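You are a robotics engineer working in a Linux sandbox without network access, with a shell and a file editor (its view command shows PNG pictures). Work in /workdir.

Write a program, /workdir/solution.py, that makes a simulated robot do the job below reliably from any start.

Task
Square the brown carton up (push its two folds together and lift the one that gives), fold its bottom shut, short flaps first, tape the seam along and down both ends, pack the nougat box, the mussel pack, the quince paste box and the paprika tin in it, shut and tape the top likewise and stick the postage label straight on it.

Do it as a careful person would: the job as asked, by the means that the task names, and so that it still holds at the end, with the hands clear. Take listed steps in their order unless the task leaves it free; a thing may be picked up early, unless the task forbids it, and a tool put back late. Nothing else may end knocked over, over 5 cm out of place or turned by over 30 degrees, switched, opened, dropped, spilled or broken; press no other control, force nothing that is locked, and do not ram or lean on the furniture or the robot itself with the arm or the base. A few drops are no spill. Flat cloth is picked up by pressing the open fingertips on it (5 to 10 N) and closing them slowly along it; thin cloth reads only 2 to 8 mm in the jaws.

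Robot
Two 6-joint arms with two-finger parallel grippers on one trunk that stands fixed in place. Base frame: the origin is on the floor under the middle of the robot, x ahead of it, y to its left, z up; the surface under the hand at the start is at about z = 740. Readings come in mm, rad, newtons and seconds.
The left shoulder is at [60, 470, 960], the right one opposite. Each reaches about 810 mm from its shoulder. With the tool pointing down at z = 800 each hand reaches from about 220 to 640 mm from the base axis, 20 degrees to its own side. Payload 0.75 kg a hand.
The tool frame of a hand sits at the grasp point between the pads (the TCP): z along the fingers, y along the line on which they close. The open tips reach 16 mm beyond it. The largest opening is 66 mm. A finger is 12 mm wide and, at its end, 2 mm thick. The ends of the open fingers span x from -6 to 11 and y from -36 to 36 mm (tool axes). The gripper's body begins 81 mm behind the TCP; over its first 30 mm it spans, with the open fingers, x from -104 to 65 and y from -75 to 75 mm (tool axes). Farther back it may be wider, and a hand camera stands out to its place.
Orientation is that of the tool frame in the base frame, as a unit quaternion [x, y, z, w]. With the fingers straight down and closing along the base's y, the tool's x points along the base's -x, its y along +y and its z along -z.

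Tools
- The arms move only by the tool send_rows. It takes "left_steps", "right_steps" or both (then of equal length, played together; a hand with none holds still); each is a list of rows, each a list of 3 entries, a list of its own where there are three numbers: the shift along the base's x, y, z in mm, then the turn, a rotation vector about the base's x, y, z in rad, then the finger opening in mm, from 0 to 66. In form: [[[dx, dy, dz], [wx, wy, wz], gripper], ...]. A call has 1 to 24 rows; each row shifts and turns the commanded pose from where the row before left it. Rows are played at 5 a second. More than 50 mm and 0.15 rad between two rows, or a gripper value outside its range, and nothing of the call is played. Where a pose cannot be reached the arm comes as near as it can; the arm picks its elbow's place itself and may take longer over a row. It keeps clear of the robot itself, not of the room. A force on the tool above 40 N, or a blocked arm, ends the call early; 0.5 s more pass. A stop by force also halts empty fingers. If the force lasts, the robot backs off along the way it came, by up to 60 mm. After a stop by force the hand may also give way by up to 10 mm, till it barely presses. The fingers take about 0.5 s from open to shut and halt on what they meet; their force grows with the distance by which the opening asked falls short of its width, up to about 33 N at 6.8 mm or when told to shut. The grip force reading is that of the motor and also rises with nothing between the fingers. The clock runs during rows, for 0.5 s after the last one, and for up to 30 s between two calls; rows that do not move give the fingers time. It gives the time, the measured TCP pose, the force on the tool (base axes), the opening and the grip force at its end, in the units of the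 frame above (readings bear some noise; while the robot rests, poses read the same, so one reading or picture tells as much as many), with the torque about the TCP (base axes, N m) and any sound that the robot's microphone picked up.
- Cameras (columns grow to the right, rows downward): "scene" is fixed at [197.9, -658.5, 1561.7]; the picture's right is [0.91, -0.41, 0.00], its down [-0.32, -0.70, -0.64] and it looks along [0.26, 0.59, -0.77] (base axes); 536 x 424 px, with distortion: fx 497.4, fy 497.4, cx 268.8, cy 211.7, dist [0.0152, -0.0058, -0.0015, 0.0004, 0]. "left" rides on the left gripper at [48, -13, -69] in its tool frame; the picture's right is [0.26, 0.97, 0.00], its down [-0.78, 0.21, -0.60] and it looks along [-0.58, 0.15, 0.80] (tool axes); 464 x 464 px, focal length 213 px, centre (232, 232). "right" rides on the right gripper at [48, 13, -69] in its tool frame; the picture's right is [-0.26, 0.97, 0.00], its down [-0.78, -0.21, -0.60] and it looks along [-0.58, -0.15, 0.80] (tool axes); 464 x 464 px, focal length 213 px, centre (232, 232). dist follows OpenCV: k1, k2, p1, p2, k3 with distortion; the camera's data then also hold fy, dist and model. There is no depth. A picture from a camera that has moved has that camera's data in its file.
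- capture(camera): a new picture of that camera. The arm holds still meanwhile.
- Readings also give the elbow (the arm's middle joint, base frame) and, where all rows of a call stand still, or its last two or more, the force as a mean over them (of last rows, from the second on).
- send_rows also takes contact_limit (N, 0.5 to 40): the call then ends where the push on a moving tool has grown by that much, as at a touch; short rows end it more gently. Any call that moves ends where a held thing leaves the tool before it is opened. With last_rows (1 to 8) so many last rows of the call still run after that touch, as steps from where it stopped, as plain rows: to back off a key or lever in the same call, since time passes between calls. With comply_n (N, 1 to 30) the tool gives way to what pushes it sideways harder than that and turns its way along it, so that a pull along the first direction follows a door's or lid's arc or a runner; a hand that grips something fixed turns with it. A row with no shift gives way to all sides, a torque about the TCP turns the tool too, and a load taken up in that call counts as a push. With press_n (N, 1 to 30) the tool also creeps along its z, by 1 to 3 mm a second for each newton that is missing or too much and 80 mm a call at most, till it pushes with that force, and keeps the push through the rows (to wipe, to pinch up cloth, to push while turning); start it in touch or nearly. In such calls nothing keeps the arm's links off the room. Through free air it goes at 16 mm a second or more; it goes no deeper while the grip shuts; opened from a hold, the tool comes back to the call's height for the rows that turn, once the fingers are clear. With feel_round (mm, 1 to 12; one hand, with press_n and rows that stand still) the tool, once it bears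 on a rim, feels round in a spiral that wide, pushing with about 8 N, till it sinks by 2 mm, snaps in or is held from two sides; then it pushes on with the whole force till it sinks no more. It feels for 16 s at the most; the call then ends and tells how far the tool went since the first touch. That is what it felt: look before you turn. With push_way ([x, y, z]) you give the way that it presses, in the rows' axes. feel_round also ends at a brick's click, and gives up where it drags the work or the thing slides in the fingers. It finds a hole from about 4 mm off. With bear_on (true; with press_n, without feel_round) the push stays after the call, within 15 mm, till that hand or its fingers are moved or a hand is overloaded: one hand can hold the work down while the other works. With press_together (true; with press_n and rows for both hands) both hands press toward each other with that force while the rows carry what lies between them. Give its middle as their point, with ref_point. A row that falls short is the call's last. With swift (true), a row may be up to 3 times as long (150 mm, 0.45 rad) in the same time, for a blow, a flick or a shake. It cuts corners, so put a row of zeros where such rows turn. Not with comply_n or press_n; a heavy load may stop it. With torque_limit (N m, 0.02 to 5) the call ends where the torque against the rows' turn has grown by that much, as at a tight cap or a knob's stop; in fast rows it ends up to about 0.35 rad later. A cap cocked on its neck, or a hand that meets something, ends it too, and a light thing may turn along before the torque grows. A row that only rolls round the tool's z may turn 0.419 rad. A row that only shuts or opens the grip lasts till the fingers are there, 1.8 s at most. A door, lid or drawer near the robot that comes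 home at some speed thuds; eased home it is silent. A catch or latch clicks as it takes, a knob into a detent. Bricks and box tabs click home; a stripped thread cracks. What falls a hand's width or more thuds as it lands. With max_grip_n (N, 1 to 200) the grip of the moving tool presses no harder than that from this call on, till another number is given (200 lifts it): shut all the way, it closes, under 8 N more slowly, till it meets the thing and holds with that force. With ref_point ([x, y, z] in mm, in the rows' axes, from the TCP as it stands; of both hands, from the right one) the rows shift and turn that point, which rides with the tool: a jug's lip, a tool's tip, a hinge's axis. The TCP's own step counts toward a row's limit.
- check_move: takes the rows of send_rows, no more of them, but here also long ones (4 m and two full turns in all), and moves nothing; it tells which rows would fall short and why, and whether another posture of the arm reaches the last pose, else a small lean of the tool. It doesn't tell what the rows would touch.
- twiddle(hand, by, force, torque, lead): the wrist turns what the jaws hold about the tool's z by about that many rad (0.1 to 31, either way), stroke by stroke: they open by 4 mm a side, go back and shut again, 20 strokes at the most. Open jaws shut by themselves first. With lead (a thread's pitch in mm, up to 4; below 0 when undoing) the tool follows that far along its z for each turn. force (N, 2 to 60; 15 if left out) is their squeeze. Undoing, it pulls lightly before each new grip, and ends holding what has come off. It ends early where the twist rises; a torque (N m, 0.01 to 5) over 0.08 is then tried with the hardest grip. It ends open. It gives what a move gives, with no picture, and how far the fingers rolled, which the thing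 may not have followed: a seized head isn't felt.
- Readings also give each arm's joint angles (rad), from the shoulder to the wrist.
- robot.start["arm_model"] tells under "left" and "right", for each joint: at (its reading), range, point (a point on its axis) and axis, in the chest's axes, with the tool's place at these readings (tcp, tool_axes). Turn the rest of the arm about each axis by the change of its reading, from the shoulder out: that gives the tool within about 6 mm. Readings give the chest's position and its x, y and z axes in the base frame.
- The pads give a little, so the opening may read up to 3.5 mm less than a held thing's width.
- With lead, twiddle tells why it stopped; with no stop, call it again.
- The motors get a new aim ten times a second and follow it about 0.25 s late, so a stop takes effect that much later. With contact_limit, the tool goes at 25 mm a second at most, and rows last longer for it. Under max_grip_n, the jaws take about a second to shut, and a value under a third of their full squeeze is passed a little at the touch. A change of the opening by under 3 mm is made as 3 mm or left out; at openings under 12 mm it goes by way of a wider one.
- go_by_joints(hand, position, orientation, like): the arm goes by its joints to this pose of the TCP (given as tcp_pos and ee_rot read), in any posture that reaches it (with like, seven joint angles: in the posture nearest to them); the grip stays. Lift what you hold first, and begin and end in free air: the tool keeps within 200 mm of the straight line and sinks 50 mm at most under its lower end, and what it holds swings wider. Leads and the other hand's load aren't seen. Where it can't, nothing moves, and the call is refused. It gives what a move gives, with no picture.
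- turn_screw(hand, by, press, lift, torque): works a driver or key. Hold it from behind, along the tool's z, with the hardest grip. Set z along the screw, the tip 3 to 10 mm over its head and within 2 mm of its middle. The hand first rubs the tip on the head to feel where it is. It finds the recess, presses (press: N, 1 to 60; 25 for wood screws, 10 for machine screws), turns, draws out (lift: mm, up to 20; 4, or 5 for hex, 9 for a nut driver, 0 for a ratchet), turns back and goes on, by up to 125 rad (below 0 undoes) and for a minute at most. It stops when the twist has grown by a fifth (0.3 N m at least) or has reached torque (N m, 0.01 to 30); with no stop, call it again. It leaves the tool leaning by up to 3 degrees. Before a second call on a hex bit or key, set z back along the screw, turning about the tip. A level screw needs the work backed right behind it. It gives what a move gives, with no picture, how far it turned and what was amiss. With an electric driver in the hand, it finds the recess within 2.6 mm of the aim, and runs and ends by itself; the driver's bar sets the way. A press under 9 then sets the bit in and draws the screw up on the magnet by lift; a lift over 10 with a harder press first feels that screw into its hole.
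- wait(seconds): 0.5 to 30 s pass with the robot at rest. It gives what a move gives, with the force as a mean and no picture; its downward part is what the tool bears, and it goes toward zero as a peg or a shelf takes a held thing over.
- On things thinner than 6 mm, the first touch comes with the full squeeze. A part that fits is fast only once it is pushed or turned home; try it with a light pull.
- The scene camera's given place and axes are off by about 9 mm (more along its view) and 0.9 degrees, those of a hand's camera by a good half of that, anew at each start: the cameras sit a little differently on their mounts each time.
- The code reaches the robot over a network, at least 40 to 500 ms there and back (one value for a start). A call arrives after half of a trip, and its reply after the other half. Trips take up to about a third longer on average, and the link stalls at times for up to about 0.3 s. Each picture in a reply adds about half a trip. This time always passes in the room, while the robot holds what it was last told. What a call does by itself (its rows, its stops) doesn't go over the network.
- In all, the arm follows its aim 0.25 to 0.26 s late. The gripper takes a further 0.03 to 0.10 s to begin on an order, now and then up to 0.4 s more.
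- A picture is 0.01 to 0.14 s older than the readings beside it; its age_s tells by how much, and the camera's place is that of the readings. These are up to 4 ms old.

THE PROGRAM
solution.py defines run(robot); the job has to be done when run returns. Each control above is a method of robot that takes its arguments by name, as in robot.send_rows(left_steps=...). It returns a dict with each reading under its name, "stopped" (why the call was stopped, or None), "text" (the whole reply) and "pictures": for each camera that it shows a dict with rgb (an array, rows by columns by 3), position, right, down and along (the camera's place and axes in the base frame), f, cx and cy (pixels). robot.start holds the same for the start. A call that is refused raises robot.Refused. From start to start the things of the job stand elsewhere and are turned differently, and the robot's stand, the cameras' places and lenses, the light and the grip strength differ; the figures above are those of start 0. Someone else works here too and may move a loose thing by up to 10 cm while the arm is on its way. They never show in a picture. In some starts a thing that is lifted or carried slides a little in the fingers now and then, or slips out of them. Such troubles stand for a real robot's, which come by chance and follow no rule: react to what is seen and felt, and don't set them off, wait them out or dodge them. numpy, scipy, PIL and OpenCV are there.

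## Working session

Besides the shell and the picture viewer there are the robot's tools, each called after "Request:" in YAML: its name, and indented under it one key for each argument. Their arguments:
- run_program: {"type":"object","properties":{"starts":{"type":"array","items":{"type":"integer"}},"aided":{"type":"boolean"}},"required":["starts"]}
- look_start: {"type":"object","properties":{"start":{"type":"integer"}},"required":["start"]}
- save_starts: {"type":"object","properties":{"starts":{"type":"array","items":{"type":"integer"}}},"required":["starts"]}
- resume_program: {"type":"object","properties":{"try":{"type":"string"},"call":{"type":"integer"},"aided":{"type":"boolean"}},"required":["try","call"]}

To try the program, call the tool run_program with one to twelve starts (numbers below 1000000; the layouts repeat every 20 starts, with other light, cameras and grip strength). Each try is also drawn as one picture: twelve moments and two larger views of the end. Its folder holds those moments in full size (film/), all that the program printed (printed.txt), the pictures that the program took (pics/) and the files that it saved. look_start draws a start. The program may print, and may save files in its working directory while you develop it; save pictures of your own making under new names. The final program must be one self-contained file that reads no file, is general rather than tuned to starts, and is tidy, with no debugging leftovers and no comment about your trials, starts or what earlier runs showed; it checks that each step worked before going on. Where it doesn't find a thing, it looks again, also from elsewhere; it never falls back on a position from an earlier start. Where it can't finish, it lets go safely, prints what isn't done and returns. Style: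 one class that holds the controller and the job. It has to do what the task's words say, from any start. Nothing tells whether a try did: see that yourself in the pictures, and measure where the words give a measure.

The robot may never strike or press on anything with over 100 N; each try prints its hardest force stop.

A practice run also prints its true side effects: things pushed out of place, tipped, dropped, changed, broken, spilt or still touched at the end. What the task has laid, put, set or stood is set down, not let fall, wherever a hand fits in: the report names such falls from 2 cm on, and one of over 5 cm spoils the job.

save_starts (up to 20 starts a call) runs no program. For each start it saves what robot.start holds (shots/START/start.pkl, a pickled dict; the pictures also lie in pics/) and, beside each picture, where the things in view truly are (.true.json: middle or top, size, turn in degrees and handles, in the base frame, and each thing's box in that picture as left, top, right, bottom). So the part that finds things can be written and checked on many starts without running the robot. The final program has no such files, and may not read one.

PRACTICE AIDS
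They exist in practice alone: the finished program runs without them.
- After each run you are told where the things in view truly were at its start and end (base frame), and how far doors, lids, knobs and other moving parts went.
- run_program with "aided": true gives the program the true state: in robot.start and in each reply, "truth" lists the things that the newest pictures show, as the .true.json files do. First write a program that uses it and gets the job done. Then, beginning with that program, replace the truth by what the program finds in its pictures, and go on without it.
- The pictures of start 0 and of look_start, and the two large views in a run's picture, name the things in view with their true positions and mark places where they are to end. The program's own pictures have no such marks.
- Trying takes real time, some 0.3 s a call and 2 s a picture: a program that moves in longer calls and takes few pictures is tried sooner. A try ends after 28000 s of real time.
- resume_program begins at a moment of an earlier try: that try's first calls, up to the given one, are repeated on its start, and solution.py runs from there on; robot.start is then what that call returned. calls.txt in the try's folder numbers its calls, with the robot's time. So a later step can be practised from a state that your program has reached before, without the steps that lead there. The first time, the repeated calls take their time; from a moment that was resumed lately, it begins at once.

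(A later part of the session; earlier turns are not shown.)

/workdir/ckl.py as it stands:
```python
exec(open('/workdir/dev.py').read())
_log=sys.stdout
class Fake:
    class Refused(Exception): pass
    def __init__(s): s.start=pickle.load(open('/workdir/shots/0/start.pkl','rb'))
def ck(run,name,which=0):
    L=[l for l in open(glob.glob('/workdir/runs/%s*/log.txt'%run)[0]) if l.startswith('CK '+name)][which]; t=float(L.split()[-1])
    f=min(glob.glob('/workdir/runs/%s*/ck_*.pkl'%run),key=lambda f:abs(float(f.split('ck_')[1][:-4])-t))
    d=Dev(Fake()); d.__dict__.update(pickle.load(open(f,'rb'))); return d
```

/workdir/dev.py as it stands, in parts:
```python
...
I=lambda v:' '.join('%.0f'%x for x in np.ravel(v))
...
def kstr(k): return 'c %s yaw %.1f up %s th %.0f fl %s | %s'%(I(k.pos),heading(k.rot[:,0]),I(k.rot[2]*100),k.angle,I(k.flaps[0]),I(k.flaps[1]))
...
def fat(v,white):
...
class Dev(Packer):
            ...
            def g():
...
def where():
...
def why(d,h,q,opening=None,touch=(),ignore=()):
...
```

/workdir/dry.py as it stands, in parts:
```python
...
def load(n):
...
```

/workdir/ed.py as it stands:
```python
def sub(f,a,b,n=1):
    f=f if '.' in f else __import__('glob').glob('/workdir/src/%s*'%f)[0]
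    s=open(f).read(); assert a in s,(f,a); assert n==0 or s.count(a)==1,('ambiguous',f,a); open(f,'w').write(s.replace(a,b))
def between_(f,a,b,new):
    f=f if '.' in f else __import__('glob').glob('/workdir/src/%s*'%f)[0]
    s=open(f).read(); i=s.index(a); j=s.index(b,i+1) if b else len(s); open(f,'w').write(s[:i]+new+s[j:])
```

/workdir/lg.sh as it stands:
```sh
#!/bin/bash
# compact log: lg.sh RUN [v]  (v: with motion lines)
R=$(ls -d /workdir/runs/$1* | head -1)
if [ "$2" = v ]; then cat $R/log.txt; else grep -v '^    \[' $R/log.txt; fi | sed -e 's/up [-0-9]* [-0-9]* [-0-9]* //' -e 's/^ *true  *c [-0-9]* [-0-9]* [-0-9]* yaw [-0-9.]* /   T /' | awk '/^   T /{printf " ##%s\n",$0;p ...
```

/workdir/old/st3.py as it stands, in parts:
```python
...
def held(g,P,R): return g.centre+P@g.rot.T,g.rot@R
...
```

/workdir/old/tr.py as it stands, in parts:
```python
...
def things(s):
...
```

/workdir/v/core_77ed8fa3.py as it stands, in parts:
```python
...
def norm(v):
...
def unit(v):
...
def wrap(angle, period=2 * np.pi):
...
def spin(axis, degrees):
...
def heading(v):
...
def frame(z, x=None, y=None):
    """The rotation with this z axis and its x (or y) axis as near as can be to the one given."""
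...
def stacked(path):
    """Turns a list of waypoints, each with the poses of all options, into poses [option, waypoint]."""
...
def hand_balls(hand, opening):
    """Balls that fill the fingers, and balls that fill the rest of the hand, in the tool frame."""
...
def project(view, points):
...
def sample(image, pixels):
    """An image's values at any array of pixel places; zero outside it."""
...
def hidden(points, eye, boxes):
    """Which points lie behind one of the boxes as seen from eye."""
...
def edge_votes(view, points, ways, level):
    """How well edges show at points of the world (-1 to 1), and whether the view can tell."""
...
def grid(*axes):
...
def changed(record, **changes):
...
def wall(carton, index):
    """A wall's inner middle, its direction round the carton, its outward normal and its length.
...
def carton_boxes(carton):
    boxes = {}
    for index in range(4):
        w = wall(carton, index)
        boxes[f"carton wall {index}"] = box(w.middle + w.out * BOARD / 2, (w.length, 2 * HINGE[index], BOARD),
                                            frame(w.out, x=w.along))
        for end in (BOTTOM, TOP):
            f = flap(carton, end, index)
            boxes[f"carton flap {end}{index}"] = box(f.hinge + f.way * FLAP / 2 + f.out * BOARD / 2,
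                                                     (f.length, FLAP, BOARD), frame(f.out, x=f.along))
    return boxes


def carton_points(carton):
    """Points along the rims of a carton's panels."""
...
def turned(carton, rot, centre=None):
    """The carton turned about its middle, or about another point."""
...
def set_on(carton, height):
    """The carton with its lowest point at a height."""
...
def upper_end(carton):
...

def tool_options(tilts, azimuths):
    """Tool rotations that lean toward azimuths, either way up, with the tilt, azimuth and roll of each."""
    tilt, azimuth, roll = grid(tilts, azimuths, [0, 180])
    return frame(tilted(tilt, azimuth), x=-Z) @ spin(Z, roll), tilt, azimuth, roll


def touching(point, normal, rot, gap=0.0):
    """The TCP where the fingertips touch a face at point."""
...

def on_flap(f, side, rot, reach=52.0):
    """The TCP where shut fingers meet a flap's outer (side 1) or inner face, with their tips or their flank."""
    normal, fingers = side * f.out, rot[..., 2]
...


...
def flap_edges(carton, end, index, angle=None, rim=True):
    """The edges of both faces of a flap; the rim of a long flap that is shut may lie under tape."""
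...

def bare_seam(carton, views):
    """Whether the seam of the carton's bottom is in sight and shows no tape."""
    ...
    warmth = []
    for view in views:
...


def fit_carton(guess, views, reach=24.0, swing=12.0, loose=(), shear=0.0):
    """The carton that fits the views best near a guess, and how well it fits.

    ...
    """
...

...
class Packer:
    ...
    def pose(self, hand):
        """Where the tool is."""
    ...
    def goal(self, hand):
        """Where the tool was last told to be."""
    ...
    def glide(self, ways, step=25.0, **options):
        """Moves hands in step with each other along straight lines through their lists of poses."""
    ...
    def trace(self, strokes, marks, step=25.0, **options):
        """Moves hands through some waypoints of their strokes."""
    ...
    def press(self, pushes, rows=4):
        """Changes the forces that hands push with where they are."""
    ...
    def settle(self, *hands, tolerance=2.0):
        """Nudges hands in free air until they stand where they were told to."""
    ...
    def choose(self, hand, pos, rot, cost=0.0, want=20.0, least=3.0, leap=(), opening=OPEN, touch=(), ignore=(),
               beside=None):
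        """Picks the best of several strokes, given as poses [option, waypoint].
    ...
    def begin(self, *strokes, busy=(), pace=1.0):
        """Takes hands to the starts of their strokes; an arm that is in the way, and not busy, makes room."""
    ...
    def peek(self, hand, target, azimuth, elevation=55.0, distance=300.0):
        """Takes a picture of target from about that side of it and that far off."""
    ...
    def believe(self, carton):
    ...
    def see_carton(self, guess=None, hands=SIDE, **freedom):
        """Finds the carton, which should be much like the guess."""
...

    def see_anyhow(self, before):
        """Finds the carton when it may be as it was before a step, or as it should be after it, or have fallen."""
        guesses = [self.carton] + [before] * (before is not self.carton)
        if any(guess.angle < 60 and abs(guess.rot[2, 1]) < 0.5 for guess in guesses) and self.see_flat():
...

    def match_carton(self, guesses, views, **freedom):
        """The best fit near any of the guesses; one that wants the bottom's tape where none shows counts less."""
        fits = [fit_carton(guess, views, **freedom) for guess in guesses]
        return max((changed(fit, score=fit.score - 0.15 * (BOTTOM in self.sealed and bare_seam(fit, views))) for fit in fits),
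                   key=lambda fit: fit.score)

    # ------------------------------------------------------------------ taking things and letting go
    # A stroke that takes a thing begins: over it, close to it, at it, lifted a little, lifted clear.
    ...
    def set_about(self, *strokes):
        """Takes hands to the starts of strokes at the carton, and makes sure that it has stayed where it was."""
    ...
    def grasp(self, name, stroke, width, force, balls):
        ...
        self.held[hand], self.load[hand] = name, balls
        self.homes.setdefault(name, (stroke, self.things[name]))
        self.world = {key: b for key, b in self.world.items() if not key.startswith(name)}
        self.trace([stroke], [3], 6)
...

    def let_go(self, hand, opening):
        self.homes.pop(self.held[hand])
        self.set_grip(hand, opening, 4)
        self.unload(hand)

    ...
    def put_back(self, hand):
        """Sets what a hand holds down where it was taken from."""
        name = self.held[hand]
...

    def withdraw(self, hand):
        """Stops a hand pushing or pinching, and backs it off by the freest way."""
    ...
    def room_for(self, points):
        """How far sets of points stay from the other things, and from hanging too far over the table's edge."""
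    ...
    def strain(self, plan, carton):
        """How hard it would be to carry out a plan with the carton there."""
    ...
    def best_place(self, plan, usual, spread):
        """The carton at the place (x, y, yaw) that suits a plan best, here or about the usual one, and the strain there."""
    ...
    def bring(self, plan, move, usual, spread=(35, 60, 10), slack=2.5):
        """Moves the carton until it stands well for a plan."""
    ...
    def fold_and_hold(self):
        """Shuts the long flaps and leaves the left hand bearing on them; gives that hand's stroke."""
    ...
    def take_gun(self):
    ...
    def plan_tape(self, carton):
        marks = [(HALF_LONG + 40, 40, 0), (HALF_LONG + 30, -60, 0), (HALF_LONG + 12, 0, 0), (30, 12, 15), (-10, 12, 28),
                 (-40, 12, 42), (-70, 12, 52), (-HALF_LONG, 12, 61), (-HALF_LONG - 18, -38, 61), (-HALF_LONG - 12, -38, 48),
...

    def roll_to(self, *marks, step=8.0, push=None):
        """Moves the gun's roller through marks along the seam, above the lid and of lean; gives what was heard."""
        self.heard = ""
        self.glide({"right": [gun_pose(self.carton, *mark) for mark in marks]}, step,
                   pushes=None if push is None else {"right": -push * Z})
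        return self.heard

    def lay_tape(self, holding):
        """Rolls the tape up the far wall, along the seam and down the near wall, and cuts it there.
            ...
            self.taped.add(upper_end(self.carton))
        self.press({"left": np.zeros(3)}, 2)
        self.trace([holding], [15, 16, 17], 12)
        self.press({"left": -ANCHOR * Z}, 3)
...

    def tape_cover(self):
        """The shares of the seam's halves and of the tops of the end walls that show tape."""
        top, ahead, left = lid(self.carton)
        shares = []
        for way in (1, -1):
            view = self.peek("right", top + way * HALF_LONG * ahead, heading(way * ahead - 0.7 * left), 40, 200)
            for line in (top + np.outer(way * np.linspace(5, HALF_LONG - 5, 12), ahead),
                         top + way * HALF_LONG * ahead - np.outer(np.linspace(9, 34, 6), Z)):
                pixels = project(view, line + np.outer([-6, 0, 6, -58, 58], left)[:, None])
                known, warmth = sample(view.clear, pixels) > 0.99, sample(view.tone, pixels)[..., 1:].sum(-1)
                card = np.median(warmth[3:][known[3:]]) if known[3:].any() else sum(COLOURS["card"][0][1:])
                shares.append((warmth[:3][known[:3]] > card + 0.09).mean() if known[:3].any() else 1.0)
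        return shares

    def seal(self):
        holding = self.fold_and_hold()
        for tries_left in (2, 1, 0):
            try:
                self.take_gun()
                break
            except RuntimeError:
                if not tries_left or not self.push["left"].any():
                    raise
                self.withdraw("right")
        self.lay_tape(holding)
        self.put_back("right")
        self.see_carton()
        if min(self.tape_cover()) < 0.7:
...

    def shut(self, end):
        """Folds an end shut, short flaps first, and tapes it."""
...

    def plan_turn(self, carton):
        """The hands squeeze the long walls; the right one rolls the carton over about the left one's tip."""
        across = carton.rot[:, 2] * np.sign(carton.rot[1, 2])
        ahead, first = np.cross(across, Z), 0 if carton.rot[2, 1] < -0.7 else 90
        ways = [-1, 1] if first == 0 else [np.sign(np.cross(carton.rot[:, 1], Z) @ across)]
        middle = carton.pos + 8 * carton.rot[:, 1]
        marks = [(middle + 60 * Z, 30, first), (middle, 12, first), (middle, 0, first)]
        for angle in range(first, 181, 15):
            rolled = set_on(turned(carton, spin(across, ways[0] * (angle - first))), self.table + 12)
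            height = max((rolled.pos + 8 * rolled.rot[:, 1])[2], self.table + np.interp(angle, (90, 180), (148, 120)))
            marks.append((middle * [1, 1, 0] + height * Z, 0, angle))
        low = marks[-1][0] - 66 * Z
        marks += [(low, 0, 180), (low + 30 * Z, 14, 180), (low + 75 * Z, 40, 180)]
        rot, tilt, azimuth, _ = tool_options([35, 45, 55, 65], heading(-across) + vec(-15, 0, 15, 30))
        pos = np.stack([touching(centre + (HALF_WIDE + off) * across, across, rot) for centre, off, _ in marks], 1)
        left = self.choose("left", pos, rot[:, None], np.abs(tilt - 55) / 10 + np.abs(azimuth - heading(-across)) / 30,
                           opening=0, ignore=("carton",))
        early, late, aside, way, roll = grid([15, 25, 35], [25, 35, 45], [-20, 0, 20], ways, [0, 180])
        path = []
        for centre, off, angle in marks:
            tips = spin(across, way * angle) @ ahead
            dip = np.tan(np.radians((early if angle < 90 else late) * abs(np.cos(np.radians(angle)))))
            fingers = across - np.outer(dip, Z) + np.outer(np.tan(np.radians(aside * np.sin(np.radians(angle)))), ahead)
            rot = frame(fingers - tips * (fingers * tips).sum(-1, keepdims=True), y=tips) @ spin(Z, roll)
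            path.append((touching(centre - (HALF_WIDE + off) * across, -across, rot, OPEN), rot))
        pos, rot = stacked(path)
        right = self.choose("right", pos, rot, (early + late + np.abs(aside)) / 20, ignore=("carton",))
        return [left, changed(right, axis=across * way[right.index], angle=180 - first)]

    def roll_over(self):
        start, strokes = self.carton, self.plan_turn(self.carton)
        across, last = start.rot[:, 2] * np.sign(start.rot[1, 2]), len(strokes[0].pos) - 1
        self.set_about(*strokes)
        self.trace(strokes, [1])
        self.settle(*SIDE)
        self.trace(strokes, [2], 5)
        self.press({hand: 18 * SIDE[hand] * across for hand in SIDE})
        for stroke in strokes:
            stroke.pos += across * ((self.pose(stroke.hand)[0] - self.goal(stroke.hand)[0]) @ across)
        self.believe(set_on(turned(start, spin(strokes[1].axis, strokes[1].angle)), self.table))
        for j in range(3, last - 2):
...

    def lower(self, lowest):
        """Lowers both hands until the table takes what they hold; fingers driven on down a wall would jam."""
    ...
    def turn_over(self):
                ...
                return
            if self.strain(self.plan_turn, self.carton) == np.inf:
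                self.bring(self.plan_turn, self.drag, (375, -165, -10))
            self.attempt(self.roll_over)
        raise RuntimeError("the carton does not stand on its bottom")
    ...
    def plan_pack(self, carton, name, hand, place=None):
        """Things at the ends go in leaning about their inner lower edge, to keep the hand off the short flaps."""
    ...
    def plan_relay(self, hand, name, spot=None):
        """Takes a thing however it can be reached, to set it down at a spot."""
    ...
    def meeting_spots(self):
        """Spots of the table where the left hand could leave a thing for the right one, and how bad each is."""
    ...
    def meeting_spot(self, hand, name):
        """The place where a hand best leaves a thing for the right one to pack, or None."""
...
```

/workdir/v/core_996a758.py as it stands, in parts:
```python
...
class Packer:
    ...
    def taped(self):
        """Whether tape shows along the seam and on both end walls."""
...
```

```bash
cd /workdir; cp -r src old/src_101; python3 - <<'E'
from ed import *
# the gun always goes back to where it first lay
sub('35','''        self.homes.setdefault(name, (stroke, self.things[name]))
''','''        if name != "gun" or name not in self.homes:
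            self.homes[name] = stroke, self.things[name]
''')
sub('35','''        self.homes.pop(self.held[hand])
''','')
sub('35','"""Sets what a hand holds down where it was taken from."""','"""Sets what a hand holds down where it was taken from; the gun, where it lay at first."""')

# tape
between_('60','    def lay_tape(self, holding):','        self.press({"left": np.zeros(3)}, 2)\n        self.trace([holding], [15','''    def start_tape(self):
        """Rolls the tape up the far wall and onto the lid. The arm and the grip give way, so the roller is led well within the wall."""
        edge, (top, ahead, _) = HALF_LONG, lid(self.carton)
        self.begin(self.plan_tape(self.carton), busy=("left",))
        self.roll_to((edge + 30, -49, 0), step=20)
        self.settle("right")
        self.heard = ""
        self.roll_to((edge + 14, -49, 0), (edge - 15, -39, 0), step=4)
        self.roll_to((edge - 15, 8, 0), (edge - 15, 16, 2))
        for above in (24, 30, 36, 42):
            self.roll_to((edge - 20, above, 4), step=4)
            if (self.tip("right") - top) @ ahead < edge - 15 and self.gap("right") < 22.4:
                break
        self.roll_to((edge - 30, above, 6))
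        self.roll_to((edge - 32, 9, 8), step=4, push=6)
        if "rip" not in self.heard:
            self.roll_to((edge - 20, 60, 8), push=0)
            raise RuntimeError("the tape did not take")

    def run_tape(self, holding):
        """Rolls the tape on along the seam and down the near wall, and cuts it there.

        The roller would catch on the near flap's crease, so it only dabs the tape on there and sets in again below.
        """
        edge = HALF_LONG
        self.roll_to((30, 9, 15), step=12)
        self.taped.add(upper_end(self.carton))
''')
sub('60','''of lean; gives what was heard."""
        self.heard = ""
''','''of lean."""
''')
sub('60','''push * Z})
        return self.heard
''','''push * Z})
''')
sub('60','(HALF_LONG + 30, -60, 0)','(HALF_LONG + 30, -55, 0)')
between_('60','    def tape_cover(self):','    def shut(self, end):','''    def tape_cover(self):
        """The shares of the seam's halves and of the end walls' rims that show tape, as seen from both ends."""
        top, ahead, left = lid(self.carton)
        views = [self.peek("right", top + way * HALF_LONG * ahead, heading(way * ahead - 0.7 * left), 40, 200) for way in (1, -1)]
        return tape_shares(self.carton, upper_end(self.carton), views)

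    def seal(self):
        holding = self.fold_and_hold()
        for tries_left in (2, 1, 0):
            try:
                self.take_gun()
                self.start_tape()
                break
            except RuntimeError:
                if not tries_left or not self.push["left"].any():
                    raise
                self.withdraw("right")
                if "right" in self.held:
                    self.put_back("right")
        self.run_tape(holding)
        self.put_back("right")
        self.see_carton()
        if min(self.tape_cover(), default=1) < 0.7:
            raise RuntimeError("the tape does not reach down both ends")
        self.sealed.add(upper_end(self.carton))

''')
between_('17','def bare_seam(carton, views):','def fit_carton(','''def tape_shares(carton, end, views):
    """For each half of an end's seam and each end wall's rim that is in sight, the share that is warmer than the card beside it."""
    along, up, across = carton.rot.T * [[1], [2 * end - 1], [1]]
    top, boxes, shares = carton.pos + up * (HINGE[FRONT] + BOARD / 2), carton_boxes(carton).values(), []
    for way in (along, -along):
        for line, out in ((top + np.outer(np.linspace(5, HALF_LONG - 5, 12), way), up),
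                          (top + HALF_LONG * way - np.outer(np.linspace(9, 34, 6), up), way)):
            points, seen = line + np.outer([-6, 0, 6, -58, 58], across)[:, None], []
            for view in views:
                pixels = project(view, points)
                known = (sample(view.clear, pixels) > 0.99) & ~hidden(points + 2 * out, view.pos, boxes)
                warmth = sample(view.tone, pixels)[..., 1:].sum(-1)
                if known[:3].mean() > 0.4 and known[3:].any() and unit(view.pos - line[0]) @ out > 0.25:
                    seen.append((warmth[:3][known[:3]] > np.median(warmth[3:][known[3:]]) + 0.09).mean())
            shares += sorted(seen)[-1:]
    return shares


''')
between_('30','    def match_carton(self','','''    def match_carton(self, guesses, views, **freedom):
        """The best fit near any of the guesses; of several, one counts more or less as the bottom's tape shows on it."""
        fits = [fit_carton(guess, views, **freedom) for guess in guesses]
        if len(fits) > 1 and BOTTOM in self.sealed:
            fits = [changed(fit, score=fit.score + 0.08 * np.sum(np.array(tape_shares(fit, BOTTOM, views)) - 0.5)) for fit in fits]
        return max(fits, key=lambda fit: fit.score)
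''')
sub('30','''    def see_anyhow(self, before):
        """Finds the carton when it may be as it was before a step, or as it should be after it, or have fallen."""
        guesses = [self.carton] + [before] * (before is not self.carton)''','''    def see_anyhow(self, before, *midway):
        """Finds the carton when it may be as it should be after a step, as it was midway or before, or have fallen."""
        guesses = [self.carton, *midway] + [before] * (before is not self.carton)''')

# rolling over
sub('15','def on_flap(','''def leaning_on(hand, rot, normal, gap):
    """The cost of tool rotations at which the hand comes near the plane of a wall that its fingertips touch."""
    body = hand_balls(hand, gap)[1]
    ahead = (touching(np.zeros(3), normal, rot, gap) @ normal)[..., None] + (normal @ rot) @ body[:, :3].T
    room = (ahead - body[:, 3]).min(-1)
    return np.where(room > 14, np.maximum(30 - room, 0) / 4, np.inf)


def on_flap(''')
sub('15','''def tool_options(tilts, azimuths):
    """Tool rotations that lean toward azimuths, either way up, with the tilt, azimuth and roll of each."""
    tilt, azimuth, roll = grid(tilts, azimuths, [0, 180])''','''def tool_options(tilts, azimuths, rolls=(0, 180)):
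    """Tool rotations that lean toward azimuths, with the tilt, azimuth and roll of each."""
    tilt, azimuth, roll = grid(tilts, azimuths, rolls)''')
between_('60','    def plan_turn(self, carton):','    def lower(self','''    def plan_turn(self, carton):
        """The hands squeeze the long walls near the open end; the right one rolls the carton over about the left one's tip."""
        across = carton.rot[:, 2] * np.sign(carton.rot[1, 2])
        ahead, first = np.cross(across, Z), 0 if carton.rot[2, 1] < -0.7 else 90
        ways = [-1, 1] if first == 0 else [np.sign(np.cross(carton.rot[:, 1], Z) @ across)]
        pivot, rooms = carton.pos + 23 * carton.rot[:, 1], np.full(len(ways), np.inf)
        marks = [(pivot + 60 * Z, 30, first), (pivot, 12, first), (pivot, 0, first)]
        for angle in range(first, 181, 15):
            swept = np.array([(carton_points(carton) - pivot) @ spin(across, way * (angle - first)).T for way in ways])
            height = max(16 - swept[..., 2].min(), np.interp(angle, (0, 90, 180), (120, 148, 120)))
            marks.append((vec(*pivot[:2], self.table + height), 0, angle))
            rooms = np.minimum(rooms, self.room_for(marks[-1][0] + swept))
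        low = marks[-1][0] - 52 * Z
        marks += [(low, 0, 180), (low + 20 * Z, 14, 180), (low + 65 * Z, 40, 180)]
        rot, tilt, azimuth, roll = tool_options([45, 52, 60, 68], heading(-across) + vec(-15, 0, 15, 30),
                                                [0, 30, 60, 120, 150, 180, 210, 240, 300, 330])
        pos = np.stack([touching(centre + (HALF_WIDE + off) * across, across, rot) for centre, off, _ in marks], 1)
        cost = leaning_on("left", rot, across, 0) + np.abs(tilt - 55) / 12 + np.abs(azimuth - heading(-across)) / 30
        left = self.choose("left", pos, rot[:, None], cost, opening=0, ignore=("carton",))
        early, late, aside, k, roll = grid([15, 25, 35], [15, 25, 35], [-20, 0, 20], range(len(ways)), [0, 180])
        way, path, cost = np.array(ways)[k], [], np.where(rooms > 5, np.maximum(25 - rooms, 0) / 4, np.inf)[k]
        for centre, off, angle in marks:
            tips = spin(across, way * angle) @ ahead
            dip = np.tan(np.radians((early if angle < 90 else late) * abs(np.cos(np.radians(angle)))))
            fingers = across - np.outer(dip, Z) + np.outer(np.tan(np.radians(aside * np.sin(np.radians(angle)))), ahead)
            rot = frame(fingers - tips * (fingers * tips).sum(-1, keepdims=True), y=tips) @ spin(Z, roll)
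            path.append((touching(centre - (HALF_WIDE + off) * across, -across, rot, OPEN), rot))
        pos, rot = stacked(path)
        cost = cost + leaning_on("right", rot, -across, OPEN).max(-1) + (early + late + np.abs(aside)) / 20
        right = self.choose("right", pos, rot, cost, ignore=("carton",))
        return [left, changed(right, rolled=[set_on(turned(carton, spin(across, way[right.index] * (angle - first)), pivot), self.table)
                                             for angle in range(180, first, -90)])]

    def roll_over(self):
        start, strokes = self.carton, self.plan_turn(self.carton)
        across, last = start.rot[:, 2] * np.sign(start.rot[1, 2]), len(strokes[0].pos) - 1
        upright, *midway = strokes[1].rolled
        self.set_about(*strokes)
        self.trace(strokes, [1])
        self.settle(*SIDE)
        self.trace(strokes, [2], 5)
        self.press({hand: 18 * SIDE[hand] * across for hand in SIDE})
        for stroke in strokes:
            stroke.pos += across * ((self.pose(stroke.hand)[0] - self.goal(stroke.hand)[0]) @ across)
        self.believe(upright)
        for j in range(3, last - 2):
            self.trace(strokes, [j], 12)
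            if sum(SIDE[h] * (self.pose(h)[0] - self.goal(h)[0]) @ across for h in SIDE) > 22:
                self.press({hand: np.zeros(3) for hand in SIDE})
                self.glide({h: [(self.goal(h)[0] - 30 * SIDE[h] * across, self.goal(h)[1])] for h in SIDE})
                raise RuntimeError("the carton slid from the hands")
        self.lower(strokes[0].pos[last - 2, 2])
        self.press({hand: np.zeros(3) for hand in SIDE})
        self.trace(strokes, [last - 1, last])
        self.see_anyhow(start, *midway)

''')
sub('60','''            if self.strain(self.plan_turn, self.carton) == np.inf:
                self.bring(self.plan_turn, self.drag, (375, -165, -10))
''','''            self.bring(self.plan_turn, self.drag, (375, -165, -10), slack=8)
''')
E
cat > t14.py <<'E'
exec(open('/workdir/ckl.py').read())
for run in ['101_start%d'%n for n in (111,122,123,125,126,127,129,130)]:
    d=ck(run,'roll_over'); d.talk=False; k=d.carton; t0=time.process_time()
    try:
        l,r=d.plan_turn(k); across=k.rot[:,2]*np.sign(k.rot[1,2])
        print(run,I(k.pos[:2]),'%.0f'%wrap(heading(k.rot[:,0]),180),'strain %.1f %.1f'%(l.strain,r.strain),'L tilt %.0f'%np.degrees(np.arccos(-l.rot[2][2,2])),'roll',[0, 30, 60, 120, 150, 180, 210, 240, 300, 330][l.index%10],'lean',leaning_on('left',l.rot[2],across,0),leaning_on('right',r.rot,-across,OPEN).max().round(1),'bend %.2f'%(l.q[:,2].min()-ELBOW_BEND),'z',I(l.pos[2:,2]-d.table),'| L',why(d,'left',l.q,0,ignore=('carton',)).split(';')[0],'| R',why(d,'right',r.q,OPEN,ignore=('carton',)).split(';')[0],'%.2f s'%(time.process_time()-t0))
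    except RuntimeError as e: print(run,I(k.pos[:2]),e)
    d.best_place(d.plan_turn,(375,-165,-10),(35,60,10))
E
export OMP_NUM_THREADS=1 OPENBLAS_NUM_THREADS=1; python3 t14.py
```

```text
101_start111 406 -224 -18 strain 3.2 2.5 L tilt 52 roll 330 lean 0.0 0.0 bend 0.44 z 108 130 148 163 169 166 154 158 153 153 151 140 135 130 78 98 143 | L feeder 31 @16 (14 64 -91) | R board of gun 21 @16 (51 13 -84) 0.09 s
  place 414 -230 -16 strain 5.3 now 406 -224 -18 strain 7.7 (8 s)
101_start122 360 -137 -30 strain 0.9 4.5 L tilt 52 roll 210 lean 0.0 0.0 bend 0.93 z 108 130 148 163 169 166 154 158 153 153 151 140 135 130 78 98 143 | L paprika tin 24 @16 (-95 15 -133) | R stand 21 @1 (-24 -64 -91) 0.07 s
  place 382 -157 -6 strain 2.2 now 360 -137 -30 strain 5.4 (6 s)
101_start123 413 -177 -31 strain 4.8 3.1 L tilt 60 roll 330 lean 1.0675453189940995 0.0 bend 0.79 z 106 128 146 161 167 164 152 156 151 151 149 138 133 128 76 96 141 | L paprika tin 18 @16 (51 -13 -84) | R table 29 @16 (51 13 -84) 0.07 s
  place 418 -173 3 strain 1.8 now 413 -177 -31 strain 8.8 (6 s)
101_start125 345 -229 -16 strain 5.8 3.9 L tilt 45 roll 180 lean 2.9406891076051487 0.0 bend 0.85 z 110 131 149 164 170 167 155 159 155 154 152 142 136 131 79 99 144 | L feeder 19 @16 (-95 -15 -107) | R table 24 @16 (-95 -15 -107) 0.14 s
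  place 333 -237 0 strain 2.8 now 345 -229 -16 strain 9.8 (11 s)
101_start126 365 -165 -20 strain 0.7 2.7 L tilt 52 roll 180 lean 0.0 0.0 bend 1.04 z 108 130 148 163 169 166 154 158 153 153 151 140 135 130 78 98 143 | L feeder 39 @17 (-95 15 -133) | R table 29 @16 (51 13 -84) 0.06 s
  place 377 -129 6 strain 1.7 now 365 -165 -20 strain 3.4 (6 s)
101_start127 374 -169 -19 strain 1.9 3.0 L tilt 52 roll 0 lean 0.667197647508484 0.0 bend 1.00 z 108 130 148 163 169 166 154 158 153 153 151 140 135 130 78 98 143 | L feeder 19 @16 (16 12 -40) | R table 24 @16 (-95 -15 -107) 0.09 s
  place 393 -185 -3 strain 2.3 now 374 -169 -19 strain 4.9 (8 s)
101_start129 367 -170 -20 strain 0.8 2.7 L tilt 52 roll 180 lean 0.0 0.0 bend 1.00 z 108 130 148 163 169 166 154 158 153 153 151 140 135 130 78 98 143 | L nougat box 32 @16 (-95 -15 -107) | R table 29 @16 (51 13 -84) 0.07 s
  place 390 -139 6 strain 1.8 now 367 -170 -20 strain 3.4 (6 s)
101_start130 324 -209 -21 strain 0.8 9.0 L tilt 52 roll 60 lean 0.0 0.0 bend 0.95 z 108 130 148 163 169 166 154 158 153 153 151 140 135 130 78 98 143 | L paprika tin 21 @16 (51 -13 -84) | R stand 23 @1 (-24 -64 -91) 0.07 s
  place 331 -220 -8 strain 2.9 now 324 -209 -21 strain 14.8 (7 s)
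```

```bash
cd /workdir; python3 - <<'E'
from ed import *
sub('60','np.where(rooms > 5, np.maximum(25 - rooms, 0) / 4, np.inf)','np.where(rooms > 10, np.maximum(28 - rooms, 0) / 4, np.inf)')
E
W=170 ./lg.sh 101_start122 | sed -n '/== packing/,$p' | head -70; ls runs/101_start122/pics | tail -4
```

```text
== packing it t 594
  place 367 -119 -21 strain 3.2 now 356 -132 -30 strain 4.0 (4 s)
CK spread  call 306 t 601
   [312] fit 0.32 c 354 -131 793 yaw 150.7 th 90 fl 90 90 90 90 | 0 0 0 3 (lrs, 0 s) ##   T th 87 fl 90 90 90 90 | 2 -0 -0 -0  err -0 -0 1 0.5
   [321] fit 0.35 c 355 -132 793 yaw 149.2 th 90 fl 90 90 90 90 | -54 0 -51 3 (lrs, 1 s) ##   T th 87 fl 90 90 90 90 | -52 -0 -48 -0  err 2 -2 0 0.1
  place 390 -290 -19 strain 8.6 now 355 -132 -31 strain 24.2 (11 s)
CK carry 390 -290 call 322 t 642
   [327] fit 0.37 c 353 -131 793 yaw 149.7 th 90 fl 90 90 90 90 | -54 0 -51 3 (lrs, 0 s) ##   T th 87 fl 90 90 90 90 | -52 -0 -48 -0  err -0 -1 0 0.6
   [337] fit 0.37 c 389 -295 793 yaw 161.7 th 90 fl 90 90 90 90 | -51 0 -48 0 (lrs, 1 s) ##   T th 87 fl 90 90 90 90 | -52 -0 -48 -0  err -1 -2 1 1.0
CK pack_next  call 338 t 665
   move nougat box 334 95 751 173 -> 285 -20 743 150
   [340] spot nougat box moved 0.6 e 0.50 c 0.45 335 95 751 173 err 0 0 -0 0.1 tilt 0
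   [357] spot nougat box moved 2.7 e 0.63 c 0.45 285 -22 743 149 err -1 -0 -0 -0.2 tilt 0
CK pack_next  call 358 t 695
   move nougat box 285 -22 743 149 -> 330 -275 750 72
   [362] spot nougat box moved 0.9 e 0.61 c 0.47 285 -22 743 150 err -1 -1 -0 0.2 tilt 0
   [380] spot nougat box moved 4.0 e 0.72 c 0.29 332 -278 750 72 err 0 0 0 -0.4 tilt 0
   [383] fit 0.40 c 389 -296 793 yaw 162.5 th 90 fl 90 90 90 90 | -51 3 -48 0 (rs, 1 s) ##   T th 87 fl 90 90 90 90 | -52 -0 -48 -0  err 0 -2 0 1.3
CK pack_next  call 384 t 742
   move mussel pack 333 182 751 -12 -> 285 -5 743 150
   [386] spot mussel pack moved 0.6 e 0.68 c 0.38 334 182 751 -12 err 1 -0 -0 -0.0 tilt 0
   [405] spot mussel pack moved 2.8 e 0.71 c 0.36 283 -7 743 150 err -0 0 -0 -0.0 tilt 0
CK pack_next  call 406 t 773
   move mussel pack 283 -7 743 150 -> 451 -316 750 73
   [409] spot mussel pack moved 1.9 e 0.70 c 0.42 283 -8 743 150 err -0 -1 -0 0.5 tilt 0
   [424] spot mussel pack moved 7.3 e 0.72 c 0.46 449 -312 750 76 err 1 -0 0 0.0 tilt 0
   [427] fit 0.41 c 388 -296 793 yaw 161.6 th 90 fl 90 90 90 90 | -51 108 -48 0 (rs, 1 s) ##   T th 87 fl 90 90 90 90 | -52 -0 -48 -0  err -2 -2 1 0.3
CK pack_next  call 428 t 812
   move paprika tin 454 141 751 -4 -> 330 85 751 0
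   [430] spot paprika tin moved 1.0 e 0.57 c 0.33 455 141 751 -4 err 1 -0 -0 -0.8 tilt 0
   [445] spot paprika tin moved 1.6 e 0.58 c 0.33 330 83 751 0 err 1 1 -0 -0.5 tilt 0
CK pack_next  call 446 t 847
  FAILED pack_next  : no hand can take the quince paste box @ pack_next:2359
CK pack_next  call 447 t 859
  FAILED pack_next  : no hand can take the quince paste box @ pack_next:2359
CK pack_next  call 448 t 872
  FAILED pack_next  : no hand can take the quince paste box @ pack_next:2359
CK pack_next  call 449 t 883
  FAILED pack_next  : no hand can take the quince paste box @ pack_next:2359
CK pack_next  call 450 t 894
  FAILED pack_next  : no hand can take the quince paste box @ pack_next:2359
CK pack_next  call 451 t 905
end t 905 calls 451
467_left.json
467_left.png
482_left.json
482_left.png
```

```bash
cd /workdir; cat > t15.py <<'E'
exec(open('/workdir/ckl.py').read())
d=ck('101_start122','pack_next',5); d.talk=2
n='quince paste box'
for k,t in d.things.items(): print(k,I(t.place))
for k in ('feeder','board of goods','basin','leaflet'): 
    if k in d.world: print(k,I(d.world[k].centre),'%.0f'%heading(d.world[k].rot[:,0]))
for h in SIDE:
    try: s=d.plan_relay(h,n); print(h,s.strain,why(d,h,s.q,60,(n,'table','board')))
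    except RuntimeError as e: print(e)
d.talk=False
pts,bad=d.meeting_spots(); print('bad',np.sort(bad)[:5],pts[np.argsort(bad)[:5]])
print(d.meeting_spot('left',n))
d.talk=2
for yaw in range(0,180,30):
    p=vec(285,-10,d.table,yaw)
    for f in (lambda:d.plan_pack(d.carton,n,'right',p),lambda:d.plan_relay('left',n,p)):
        try: print(yaw,f().strain)
        except RuntimeError as e: print(yaw,e)
print(kstr(d.carton))
E
python3 t15.py
```

```text
nougat box 332 -278 750 72
mussel pack 449 -312 750 76
quince paste box 473 260 751 77
paprika tin 330 83 751 0
label 352 296 826 81
gun 417 -510 780 -5
feeder 356 321 788 81
board of goods 389 213 747 171
basin 707 222 780 -0
leaflet 754 -200 870 8
left 0.5633979512903536 feeder 11 @2 (16 42 -40); label 32 @2 (16 42 -40)
   no option right plan_move of 1620 reach [0 0 0 0 0] limits [0 0 0 0 0]
the right hand cannot get there
bad [0.   0.11 0.15 0.15 0.3 ] [[390.  -35.  742.6]
 [405.  -35.  742.6]
 [375.  -35.  742.6]
 [285.  -35.  742.6]
 [300.  -35.  742.6]]
None
   no option right plan_move carton flap 11 -11 @8 (-13 39 -27); carton flap 12 -4 @8 (-95 15 -107)
0 the right hand cannot get there
0 1.2394914144241789
   no option right plan_move carton flap 11 -11 @8 (13 39 -27); carton flap 12 -4 @8 (-95 -15 -107)
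30 the right hand cannot get there
30 1.1609515980844338
   no option right plan_move carton flap 11 -11 @8 (13 39 -27); carton flap 12 -4 @8 (-95 -15 -107)
60 the right hand cannot get there
60 1.1942921440984968
   no option right plan_move carton flap 11 -11 @8 (13 39 -27); carton flap 12 -4 @8 (-95 -15 -107)
90 the right hand cannot get there
90 1.2728319604382416
   no option right plan_move carton flap 11 -11 @8 (13 39 -27); carton flap 12 -4 @8 (-95 -15 -107)
120 the right hand cannot get there
120 1.396571047103668
   no option right plan_move carton flap 11 -11 @8 (13 39 -27); carton flap 12 -4 @8 (-95 -15 -107)
150 the right hand cannot get there
150 1.3180312307639237
c 388 -296 793 yaw 161.6 up -0 100 0 th 90 fl 90 90 90 90 | -51 108 -48 0
```

```bash
cd /workdir; cat > t16.py <<'E'
exec(open('/workdir/ckl.py').read())
def flap_scores(carton,end,views,index):
    angles = np.arange(-69, 118, 3.0)
    edges = np.array([flap_edges(carton, end, index, angle) for angle in angles])
    others = [b for name, b in carton_boxes(carton).items() if name != f"carton flap {end}{index}"]
    score=0
    for view in views:
        votes, known = edge_votes(view, edges[..., :3], edges[..., 3:], 1)
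        score += ((votes - 0.15 * known) * ~hidden(edges[..., :3], view.pos, others)).mean(-1) / len(views)
    return angles,score
n=0
for f in sorted(glob.glob('runs/10[01]*/fit_*.pkl')+glob.glob('runs/096*/fit_*.pkl')):
    D=pickle.load(open(f,'rb')); k,t=D['fit'],D['true']
    end=upper_end(k)
    if t is None or end not in D['f'].get('loose',()) or abs(k.rot[2,1])<.9 or norm(k.pos-t.pos)>10 or k.rot[2,1]*t.rot[2,1]<.5: continue
    n+=1
    tf=t.flaps[end]
    for i in range(4):
        if i%2 and k.flaps[end,[0,2]].max()>35: continue
        if abs(k.flaps[end,i]-tf[i])>12:
            views=[fat(v,D['white']) for v in D['views']]; a,s=flap_scores(k,end,views,i)
            print(f[5:],''.join(v.camera[0] for v in views),'end',end,'flap',i,'guess',[int(g.flaps[end,i]) for g in D['guesses']],'fit %.0f true %.0f'%(k.flaps[end,i],tf[i]),'score fit %.2f true %.2f'%(s[np.abs(a-k.flaps[end,i])<4].max(),s[np.abs(a-tf[i])<6].max(initial=-1)))
print(n)
E
python3 t16.py
```

```text
096_start101/fit_0423.pkl rs end 1 flap 1 guess [0] fit 114 true -0 score fit 0.30 true 0.16
096_start101/fit_0469.pkl rs end 1 flap 1 guess [114] fit 114 true -0 score fit 0.32 true 0.16
096_start101/fit_0520.pkl rs end 1 flap 1 guess [114] fit 114 true -0 score fit 0.33 true 0.24
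096_start101/fit_0549.pkl rs end 1 flap 1 guess [114] fit 114 true -0 score fit 0.34 true 0.23
096_start101/fit_0566.pkl lrs end 1 flap 1 guess [114] fit 114 true -0 score fit 0.21 true 0.16
100_start109/fit_0390.pkl rs end 1 flap 1 guess [0] fit 111 true 0 score fit 0.27 true 0.15
100_start109/fit_0429.pkl rs end 1 flap 1 guess [111] fit 108 true 0 score fit 0.23 true 0.14
100_start109/fit_0481.pkl rs end 1 flap 1 guess [108] fit 108 true 0 score fit 0.24 true 0.23
101_start122/fit_0427.pkl rs end 1 flap 1 guess [3] fit 108 true -0 score fit 0.25 true 0.16
101_start126/fit_0396.pkl rs end 1 flap 1 guess [0] fit 117 true 0 score fit 0.28 true 0.13
101_start126/fit_0441.pkl rs end 1 flap 1 guess [117] fit 117 true 0 score fit 0.28 true 0.12
101_start126/fit_0487.pkl rs end 1 flap 1 guess [117] fit 114 true 0 score fit 0.30 true 0.18
101_start126/fit_0529.pkl rs end 1 flap 1 guess [114] fit 114 true 0 score fit 0.35 true 0.12
101_start129/fit_0305.pkl lrs end 1 flap 3 guess [0] fit -27 true -1 score fit 0.01 true 0.12
217
```

```bash
cd /workdir; grep -H 'has moved' runs/09[2-9]*/log.txt runs/10*/log.txt | cut -c6-110; grep -H 'spot .* moved \(None\|[1-9][0-9]\)' runs/09[2-9]*/log.txt runs/10*/log.txt | cut -c6-130; cat runs/101_start123/printed.txt | head
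```

```text
092_start1/log.txt:  FAILED crease 3 : the carton has moved @ check_carton:1365 < set_about:1418 < crease
092_start1/log.txt:  FAILED crease 3 : the carton has moved @ check_carton:1365 < set_about:1418 < crease
092_start1/log.txt:  FAILED crease 3 : the carton has moved @ check_carton:1365 < set_about:1418 < crease
092_start1/log.txt:  FAILED crease 3 : the carton has moved @ check_carton:1365 < set_about:1418 < crease
092_start2/log.txt:   [447] spot quince paste box moved 58.6 e 0.55 c 0.46 461 316 750 76 err 1 1 0 -0.4 tilt 0
092_start2/log.txt:   [522] spot paprika tin moved None e 0.03 c 0.13 287 -7 742 121 err 6 64 14 6.7 tilt 90
092_start2/log.txt:   [527] spot paprika tin moved None e -0.00 c 0.14 287 -7 742 121 err 6 64 14 6.7 tilt 90
092_start2/log.txt:   [534] spot paprika tin moved None e 0.01 c 0.14 287 -7 742 121 err 6 64 14 6.7 tilt 90
093_start2/log.txt:   [523] spot paprika tin moved 106.8 e 0.57 c 0.55 356 -85 742 124 err 1 -1 0 0.1 tilt 90
096_start100/log.txt:   [424] spot mussel pack moved None e 0.66 c 0.07 407 113 746 87 err 0 -0 -0 -0.4 tilt 0
096_start100/log.txt:   [452] spot mussel pack moved None e 0.29 c 0.13 407 113 746 87 err 21 -1 -0 1.6 tilt 0
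096_start100/log.txt:   [458] spot mussel pack moved 22.8 e 0.72 c 0.47 385 113 746 86 err -0 -1 -0 0.3 tilt 0
096_start100/log.txt:   [483] spot mussel pack moved None e 0.69 c 0.06 285 -110 738 150 err -2 -0 -0 -0.2 tilt 0
096_start100/log.txt:   [492] spot mussel pack moved None e 0.70 c 0.09 287 -110 738 150 err 0 -1 -0 -0.2 tilt 0
096_start101/log.txt:   [385] spot nougat box moved 41.5 e 0.73 c 0.17 282 -81 742 143 err -0 -0 0 -0.3 tilt 0
096_start101/log.txt:   [407] spot nougat box moved None e 0.71 c 0.07 336 -275 750 85 err -2 3 -1 -0.2 tilt 0
096_start101/log.txt:   [413] spot nougat box moved None e 0.40 c 0.11 336 -275 750 85 err -2 3 -1 -0.2 tilt 0
100_start102/log.txt:   [362] spot nougat box moved None e 0.63 c 0.13 341 -282 750 70 err -3 -2 0 0.4 tilt 0
100_start102/log.txt:   [368] spot nougat box moved None e 0.40 c 0.16 341 -282 750 70 err -3 -2 0 0.4 tilt 0
100_start102/log.txt:   [400] spot mussel pack moved None e 0.70 c 0.04 287 -7 743 120 err -1 0 0 -0.2 tilt 0
100_start102/log.txt:   [409] spot mussel pack moved None e 0.70 c 0.08 288 -8 743 120 err -0 -1 0 0.0 tilt 0
100_start102/log.txt:   [418] spot mussel pack moved None e 0.70 c 0.06 289 -8 743 120 err 0 -1 0 0.5 tilt 0
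100_start102/log.txt:   [428] spot mussel pack moved None e 0.70 c 0.04 289 -8 743 120 err 0 -1 0 0.5 tilt 0
100_start102/log.txt:   [446] spot mussel pack moved None e 0.64 c 0.03 289 -8 743 120 err 0 -1 0 0.5 tilt 0
100_start102/log.txt:   [455] spot mussel pack moved None e 0.63 c 0.05 289 -9 743 120 err 0 -1 0 0.5 tilt 0
100_start102/log.txt:   [464] spot mussel pack moved None e 0.63 c 0.07 289 -8 743 120 err 0 -1 0 0.5 tilt 0
100_start102/log.txt:   [473] spot mussel pack moved None e 0.64 c 0.06 288 -8 743 120 err -0 -1 0 0.0 tilt 0
100_start102/log.txt:   [491] spot mussel pack moved None e 0.63 c 0.07 289 -9 743 120 err 0 -1 0 0.0 tilt 0
100_start102/log.txt:   [500] spot mussel pack moved None e 0.64 c 0.06 289 -8 743 120 err 0 -1 0 0.5 tilt 0
100_start102/log.txt:   [509] spot mussel pack moved None e 0.63 c 0.07 289 -8 743 120 err 0 -1 0 0.5 tilt 0
100_start102/log.txt:   [518] spot mussel pack moved None e 0.63 c 0.07 289 -8 743 120 err 0 -1 0 0.0 tilt 0
100_start102/log.txt:   [536] spot mussel pack moved None e 0.63 c 0.08 289 -8 743 120 err 0 -1 0 0.5 tilt 0
100_start102/log.txt:   [545] spot mussel pack moved None e 0.63 c 0.06 288 -8 743 120 err -0 -1 0 0.0 tilt 0
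100_start102/log.txt:   [554] spot mussel pack moved None e 0.63 c 0.06 289 -9 743 120 err 0 -1 0 0.0 tilt 0
100_start102/log.txt:   [563] spot mussel pack moved None e 0.64 c 0.05 288 -8 743 120 err -0 -1 0 0.0 tilt 0
100_start103/log.txt:   [404] spot mussel pack moved None e 0.71 c 0.06 472 171 747 88 err -0 -0 0 -0.3 tilt 0
100_start103/log.txt:   [412] spot mussel pack moved None e 0.63 c 0.07 472 171 747 88 err -0 -0 0 0.2 tilt 0
100_start103/log.txt:   [420] spot mussel pack moved None e 0.70 c 0.07 472 171 747 88 err -0 -0 0 0.2 tilt 0
100_start103/log.txt:   [428] spot mussel pack moved None e 0.71 c 0.08 472 171 747 88 err -0 -0 0 0.2 tilt 0
100_start103/log.txt:   [442] spot mussel pack moved None e 0.64 c 0.07 472 171 747 88 err -0 -0 0 0.2 tilt 0
100_start103/log.txt:   [450] spot mussel pack moved None e 0.70 c 0.08 472 171 747 88 err -0 -0 0 0.2 tilt 0
100_start103/log.txt:   [458] spot mussel pack moved None e 0.63 c 0.06 472 171 747 88 err -0 -0 0 0.2 tilt 0
100_start103/log.txt:   [466] spot mussel pack moved None e 0.63 c 0.07 472 171 747 88 err -0 -0 0 0.2 tilt 0
100_start103/log.txt:   [482] spot mussel pack moved None e 0.64 c 0.07 472 171 747 88 err -0 -0 0 0.2 tilt 0
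100_start103/log.txt:   [490] spot mussel pack moved None e 0.71 c 0.07 472 171 747 88 err -0 -0 0 0.2 tilt 0
100_start103/log.txt:   [498] spot mussel pack moved None e 0.65 c 0.08 472 171 747 88 err -0 -0 0 0.2 tilt 0
100_start103/log.txt:   [506] spot mussel pack moved None e 0.62 c 0.08 472 171 747 88 err -1 -0 0 0.2 tilt 0
100_start103/log.txt:   [522] spot mussel pack moved None e 0.64 c 0.07 472 171 747 88 err -0 -0 0 0.2 tilt 0
100_start103/log.txt:   [530] spot mussel pack moved None e 0.65 c 0.07 472 171 747 88 err -0 -0 0 0.2 tilt 0
100_start103/log.txt:   [538] spot mussel pack moved None e 0.65 c 0.06 472 171 747 88 err -0 -0 0 0.2 tilt 0
100_start103/log.txt:   [546] spot mussel pack moved None e 0.63 c 0.08 472 171 747 88 err -0 -0 0 0.2 tilt 0
100_start107/log.txt:   [394] spot mussel pack moved None e 0.58 c 0.07 291 -65 738 135 err -2 2 0 -0.7 tilt 0
100_start107/log.txt:   [470] spot paprika tin moved None e 0.59 c 0.07 290 -22 738 105 err 0 0 0 -0.7 tilt 0
100_start107/log.txt:   [479] spot paprika tin moved None e 0.59 c 0.08 290 -23 738 106 err 0 -1 0 0.2 tilt 0
100_start107/log.txt:   [488] spot paprika tin moved None e 0.59 c 0.08 290 -22 738 106 err 1 -0 0 0.2 tilt 0
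100_start107/log.txt:   [497] spot paprika tin moved None e 0.59 c 0.07 290 -22 738 106 err 0 -0 0 0.2 tilt 0
100_start107/log.txt:   [513] spot paprika tin moved None e 0.58 c 0.08 290 -23 738 106 err 1 -1 0 0.2 tilt 0
100_start107/log.txt:   [522] spot paprika tin moved None e 0.61 c 0.08 290 -22 738 106 err 0 -0 0 0.2 tilt 0
100_start107/log.txt:   [531] spot paprika tin moved None e 0.60 c 0.07 290 -23 738 106 err 0 -1 0 0.2 tilt 0
100_start107/log.txt:   [540] spot paprika tin moved None e 0.59 c 0.07 290 -22 738 106 err 0 -0 0 0.2 tilt 0
100_start107/log.txt:   [556] spot paprika tin moved None e 0.59 c 0.06 290 -22 738 106 err 0 -0 0 0.2 tilt 0
100_start107/log.txt:   [565] spot paprika tin moved None e 0.59 c 0.06 290 -22 738 106 err 1 -0 0 0.2 tilt 0
100_start107/log.txt:   [574] spot paprika tin moved None e 0.59 c 0.07 290 -22 738 106 err 0 -0 0 0.2 tilt 0
100_start107/log.txt:   [583] spot paprika tin moved None e 0.59 c 0.08 290 -22 738 106 err 0 -0 0 0.2 tilt 0
100_start107/log.txt:   [599] spot paprika tin moved None e 0.58 c 0.07 290 -22 738 106 err 0 -0 0 0.2 tilt 0
100_start107/log.txt:   [608] spot paprika tin moved None e 0.60 c 0.09 290 -23 738 106 err 0 -1 0 0.2 tilt 0
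100_start107/log.txt:   [617] spot paprika tin moved None e 0.61 c 0.08 290 -22 738 106 err 0 -0 0 0.2 tilt 0
100_start107/log.txt:   [626] spot paprika tin moved None e 0.60 c 0.07 290 -22 738 106 err 0 -0 0 0.2 tilt 0
100_start109/log.txt:   [457] spot paprika tin moved None e 0.54 c 0.10 380 -34 740 135 err 1 -1 0 -0.3 tilt 0
100_start111/log.txt:   [392] spot gun moved 14.1 e 0.66 c 0.59 502 -468 775 1 err -1 1 0 -0.2 tilt 0
101_start111/log.txt:   [324] spot gun moved 21.3 e 0.62 c 0.58 509 -481 775 -12 err 0 -0 0 -1.3 tilt 0
101_start129/log.txt:   [516] spot paprika tin moved None e 0.53 c 0.13 364 -34 739 149 err 1 -1 0 -1.1 tilt 0
```

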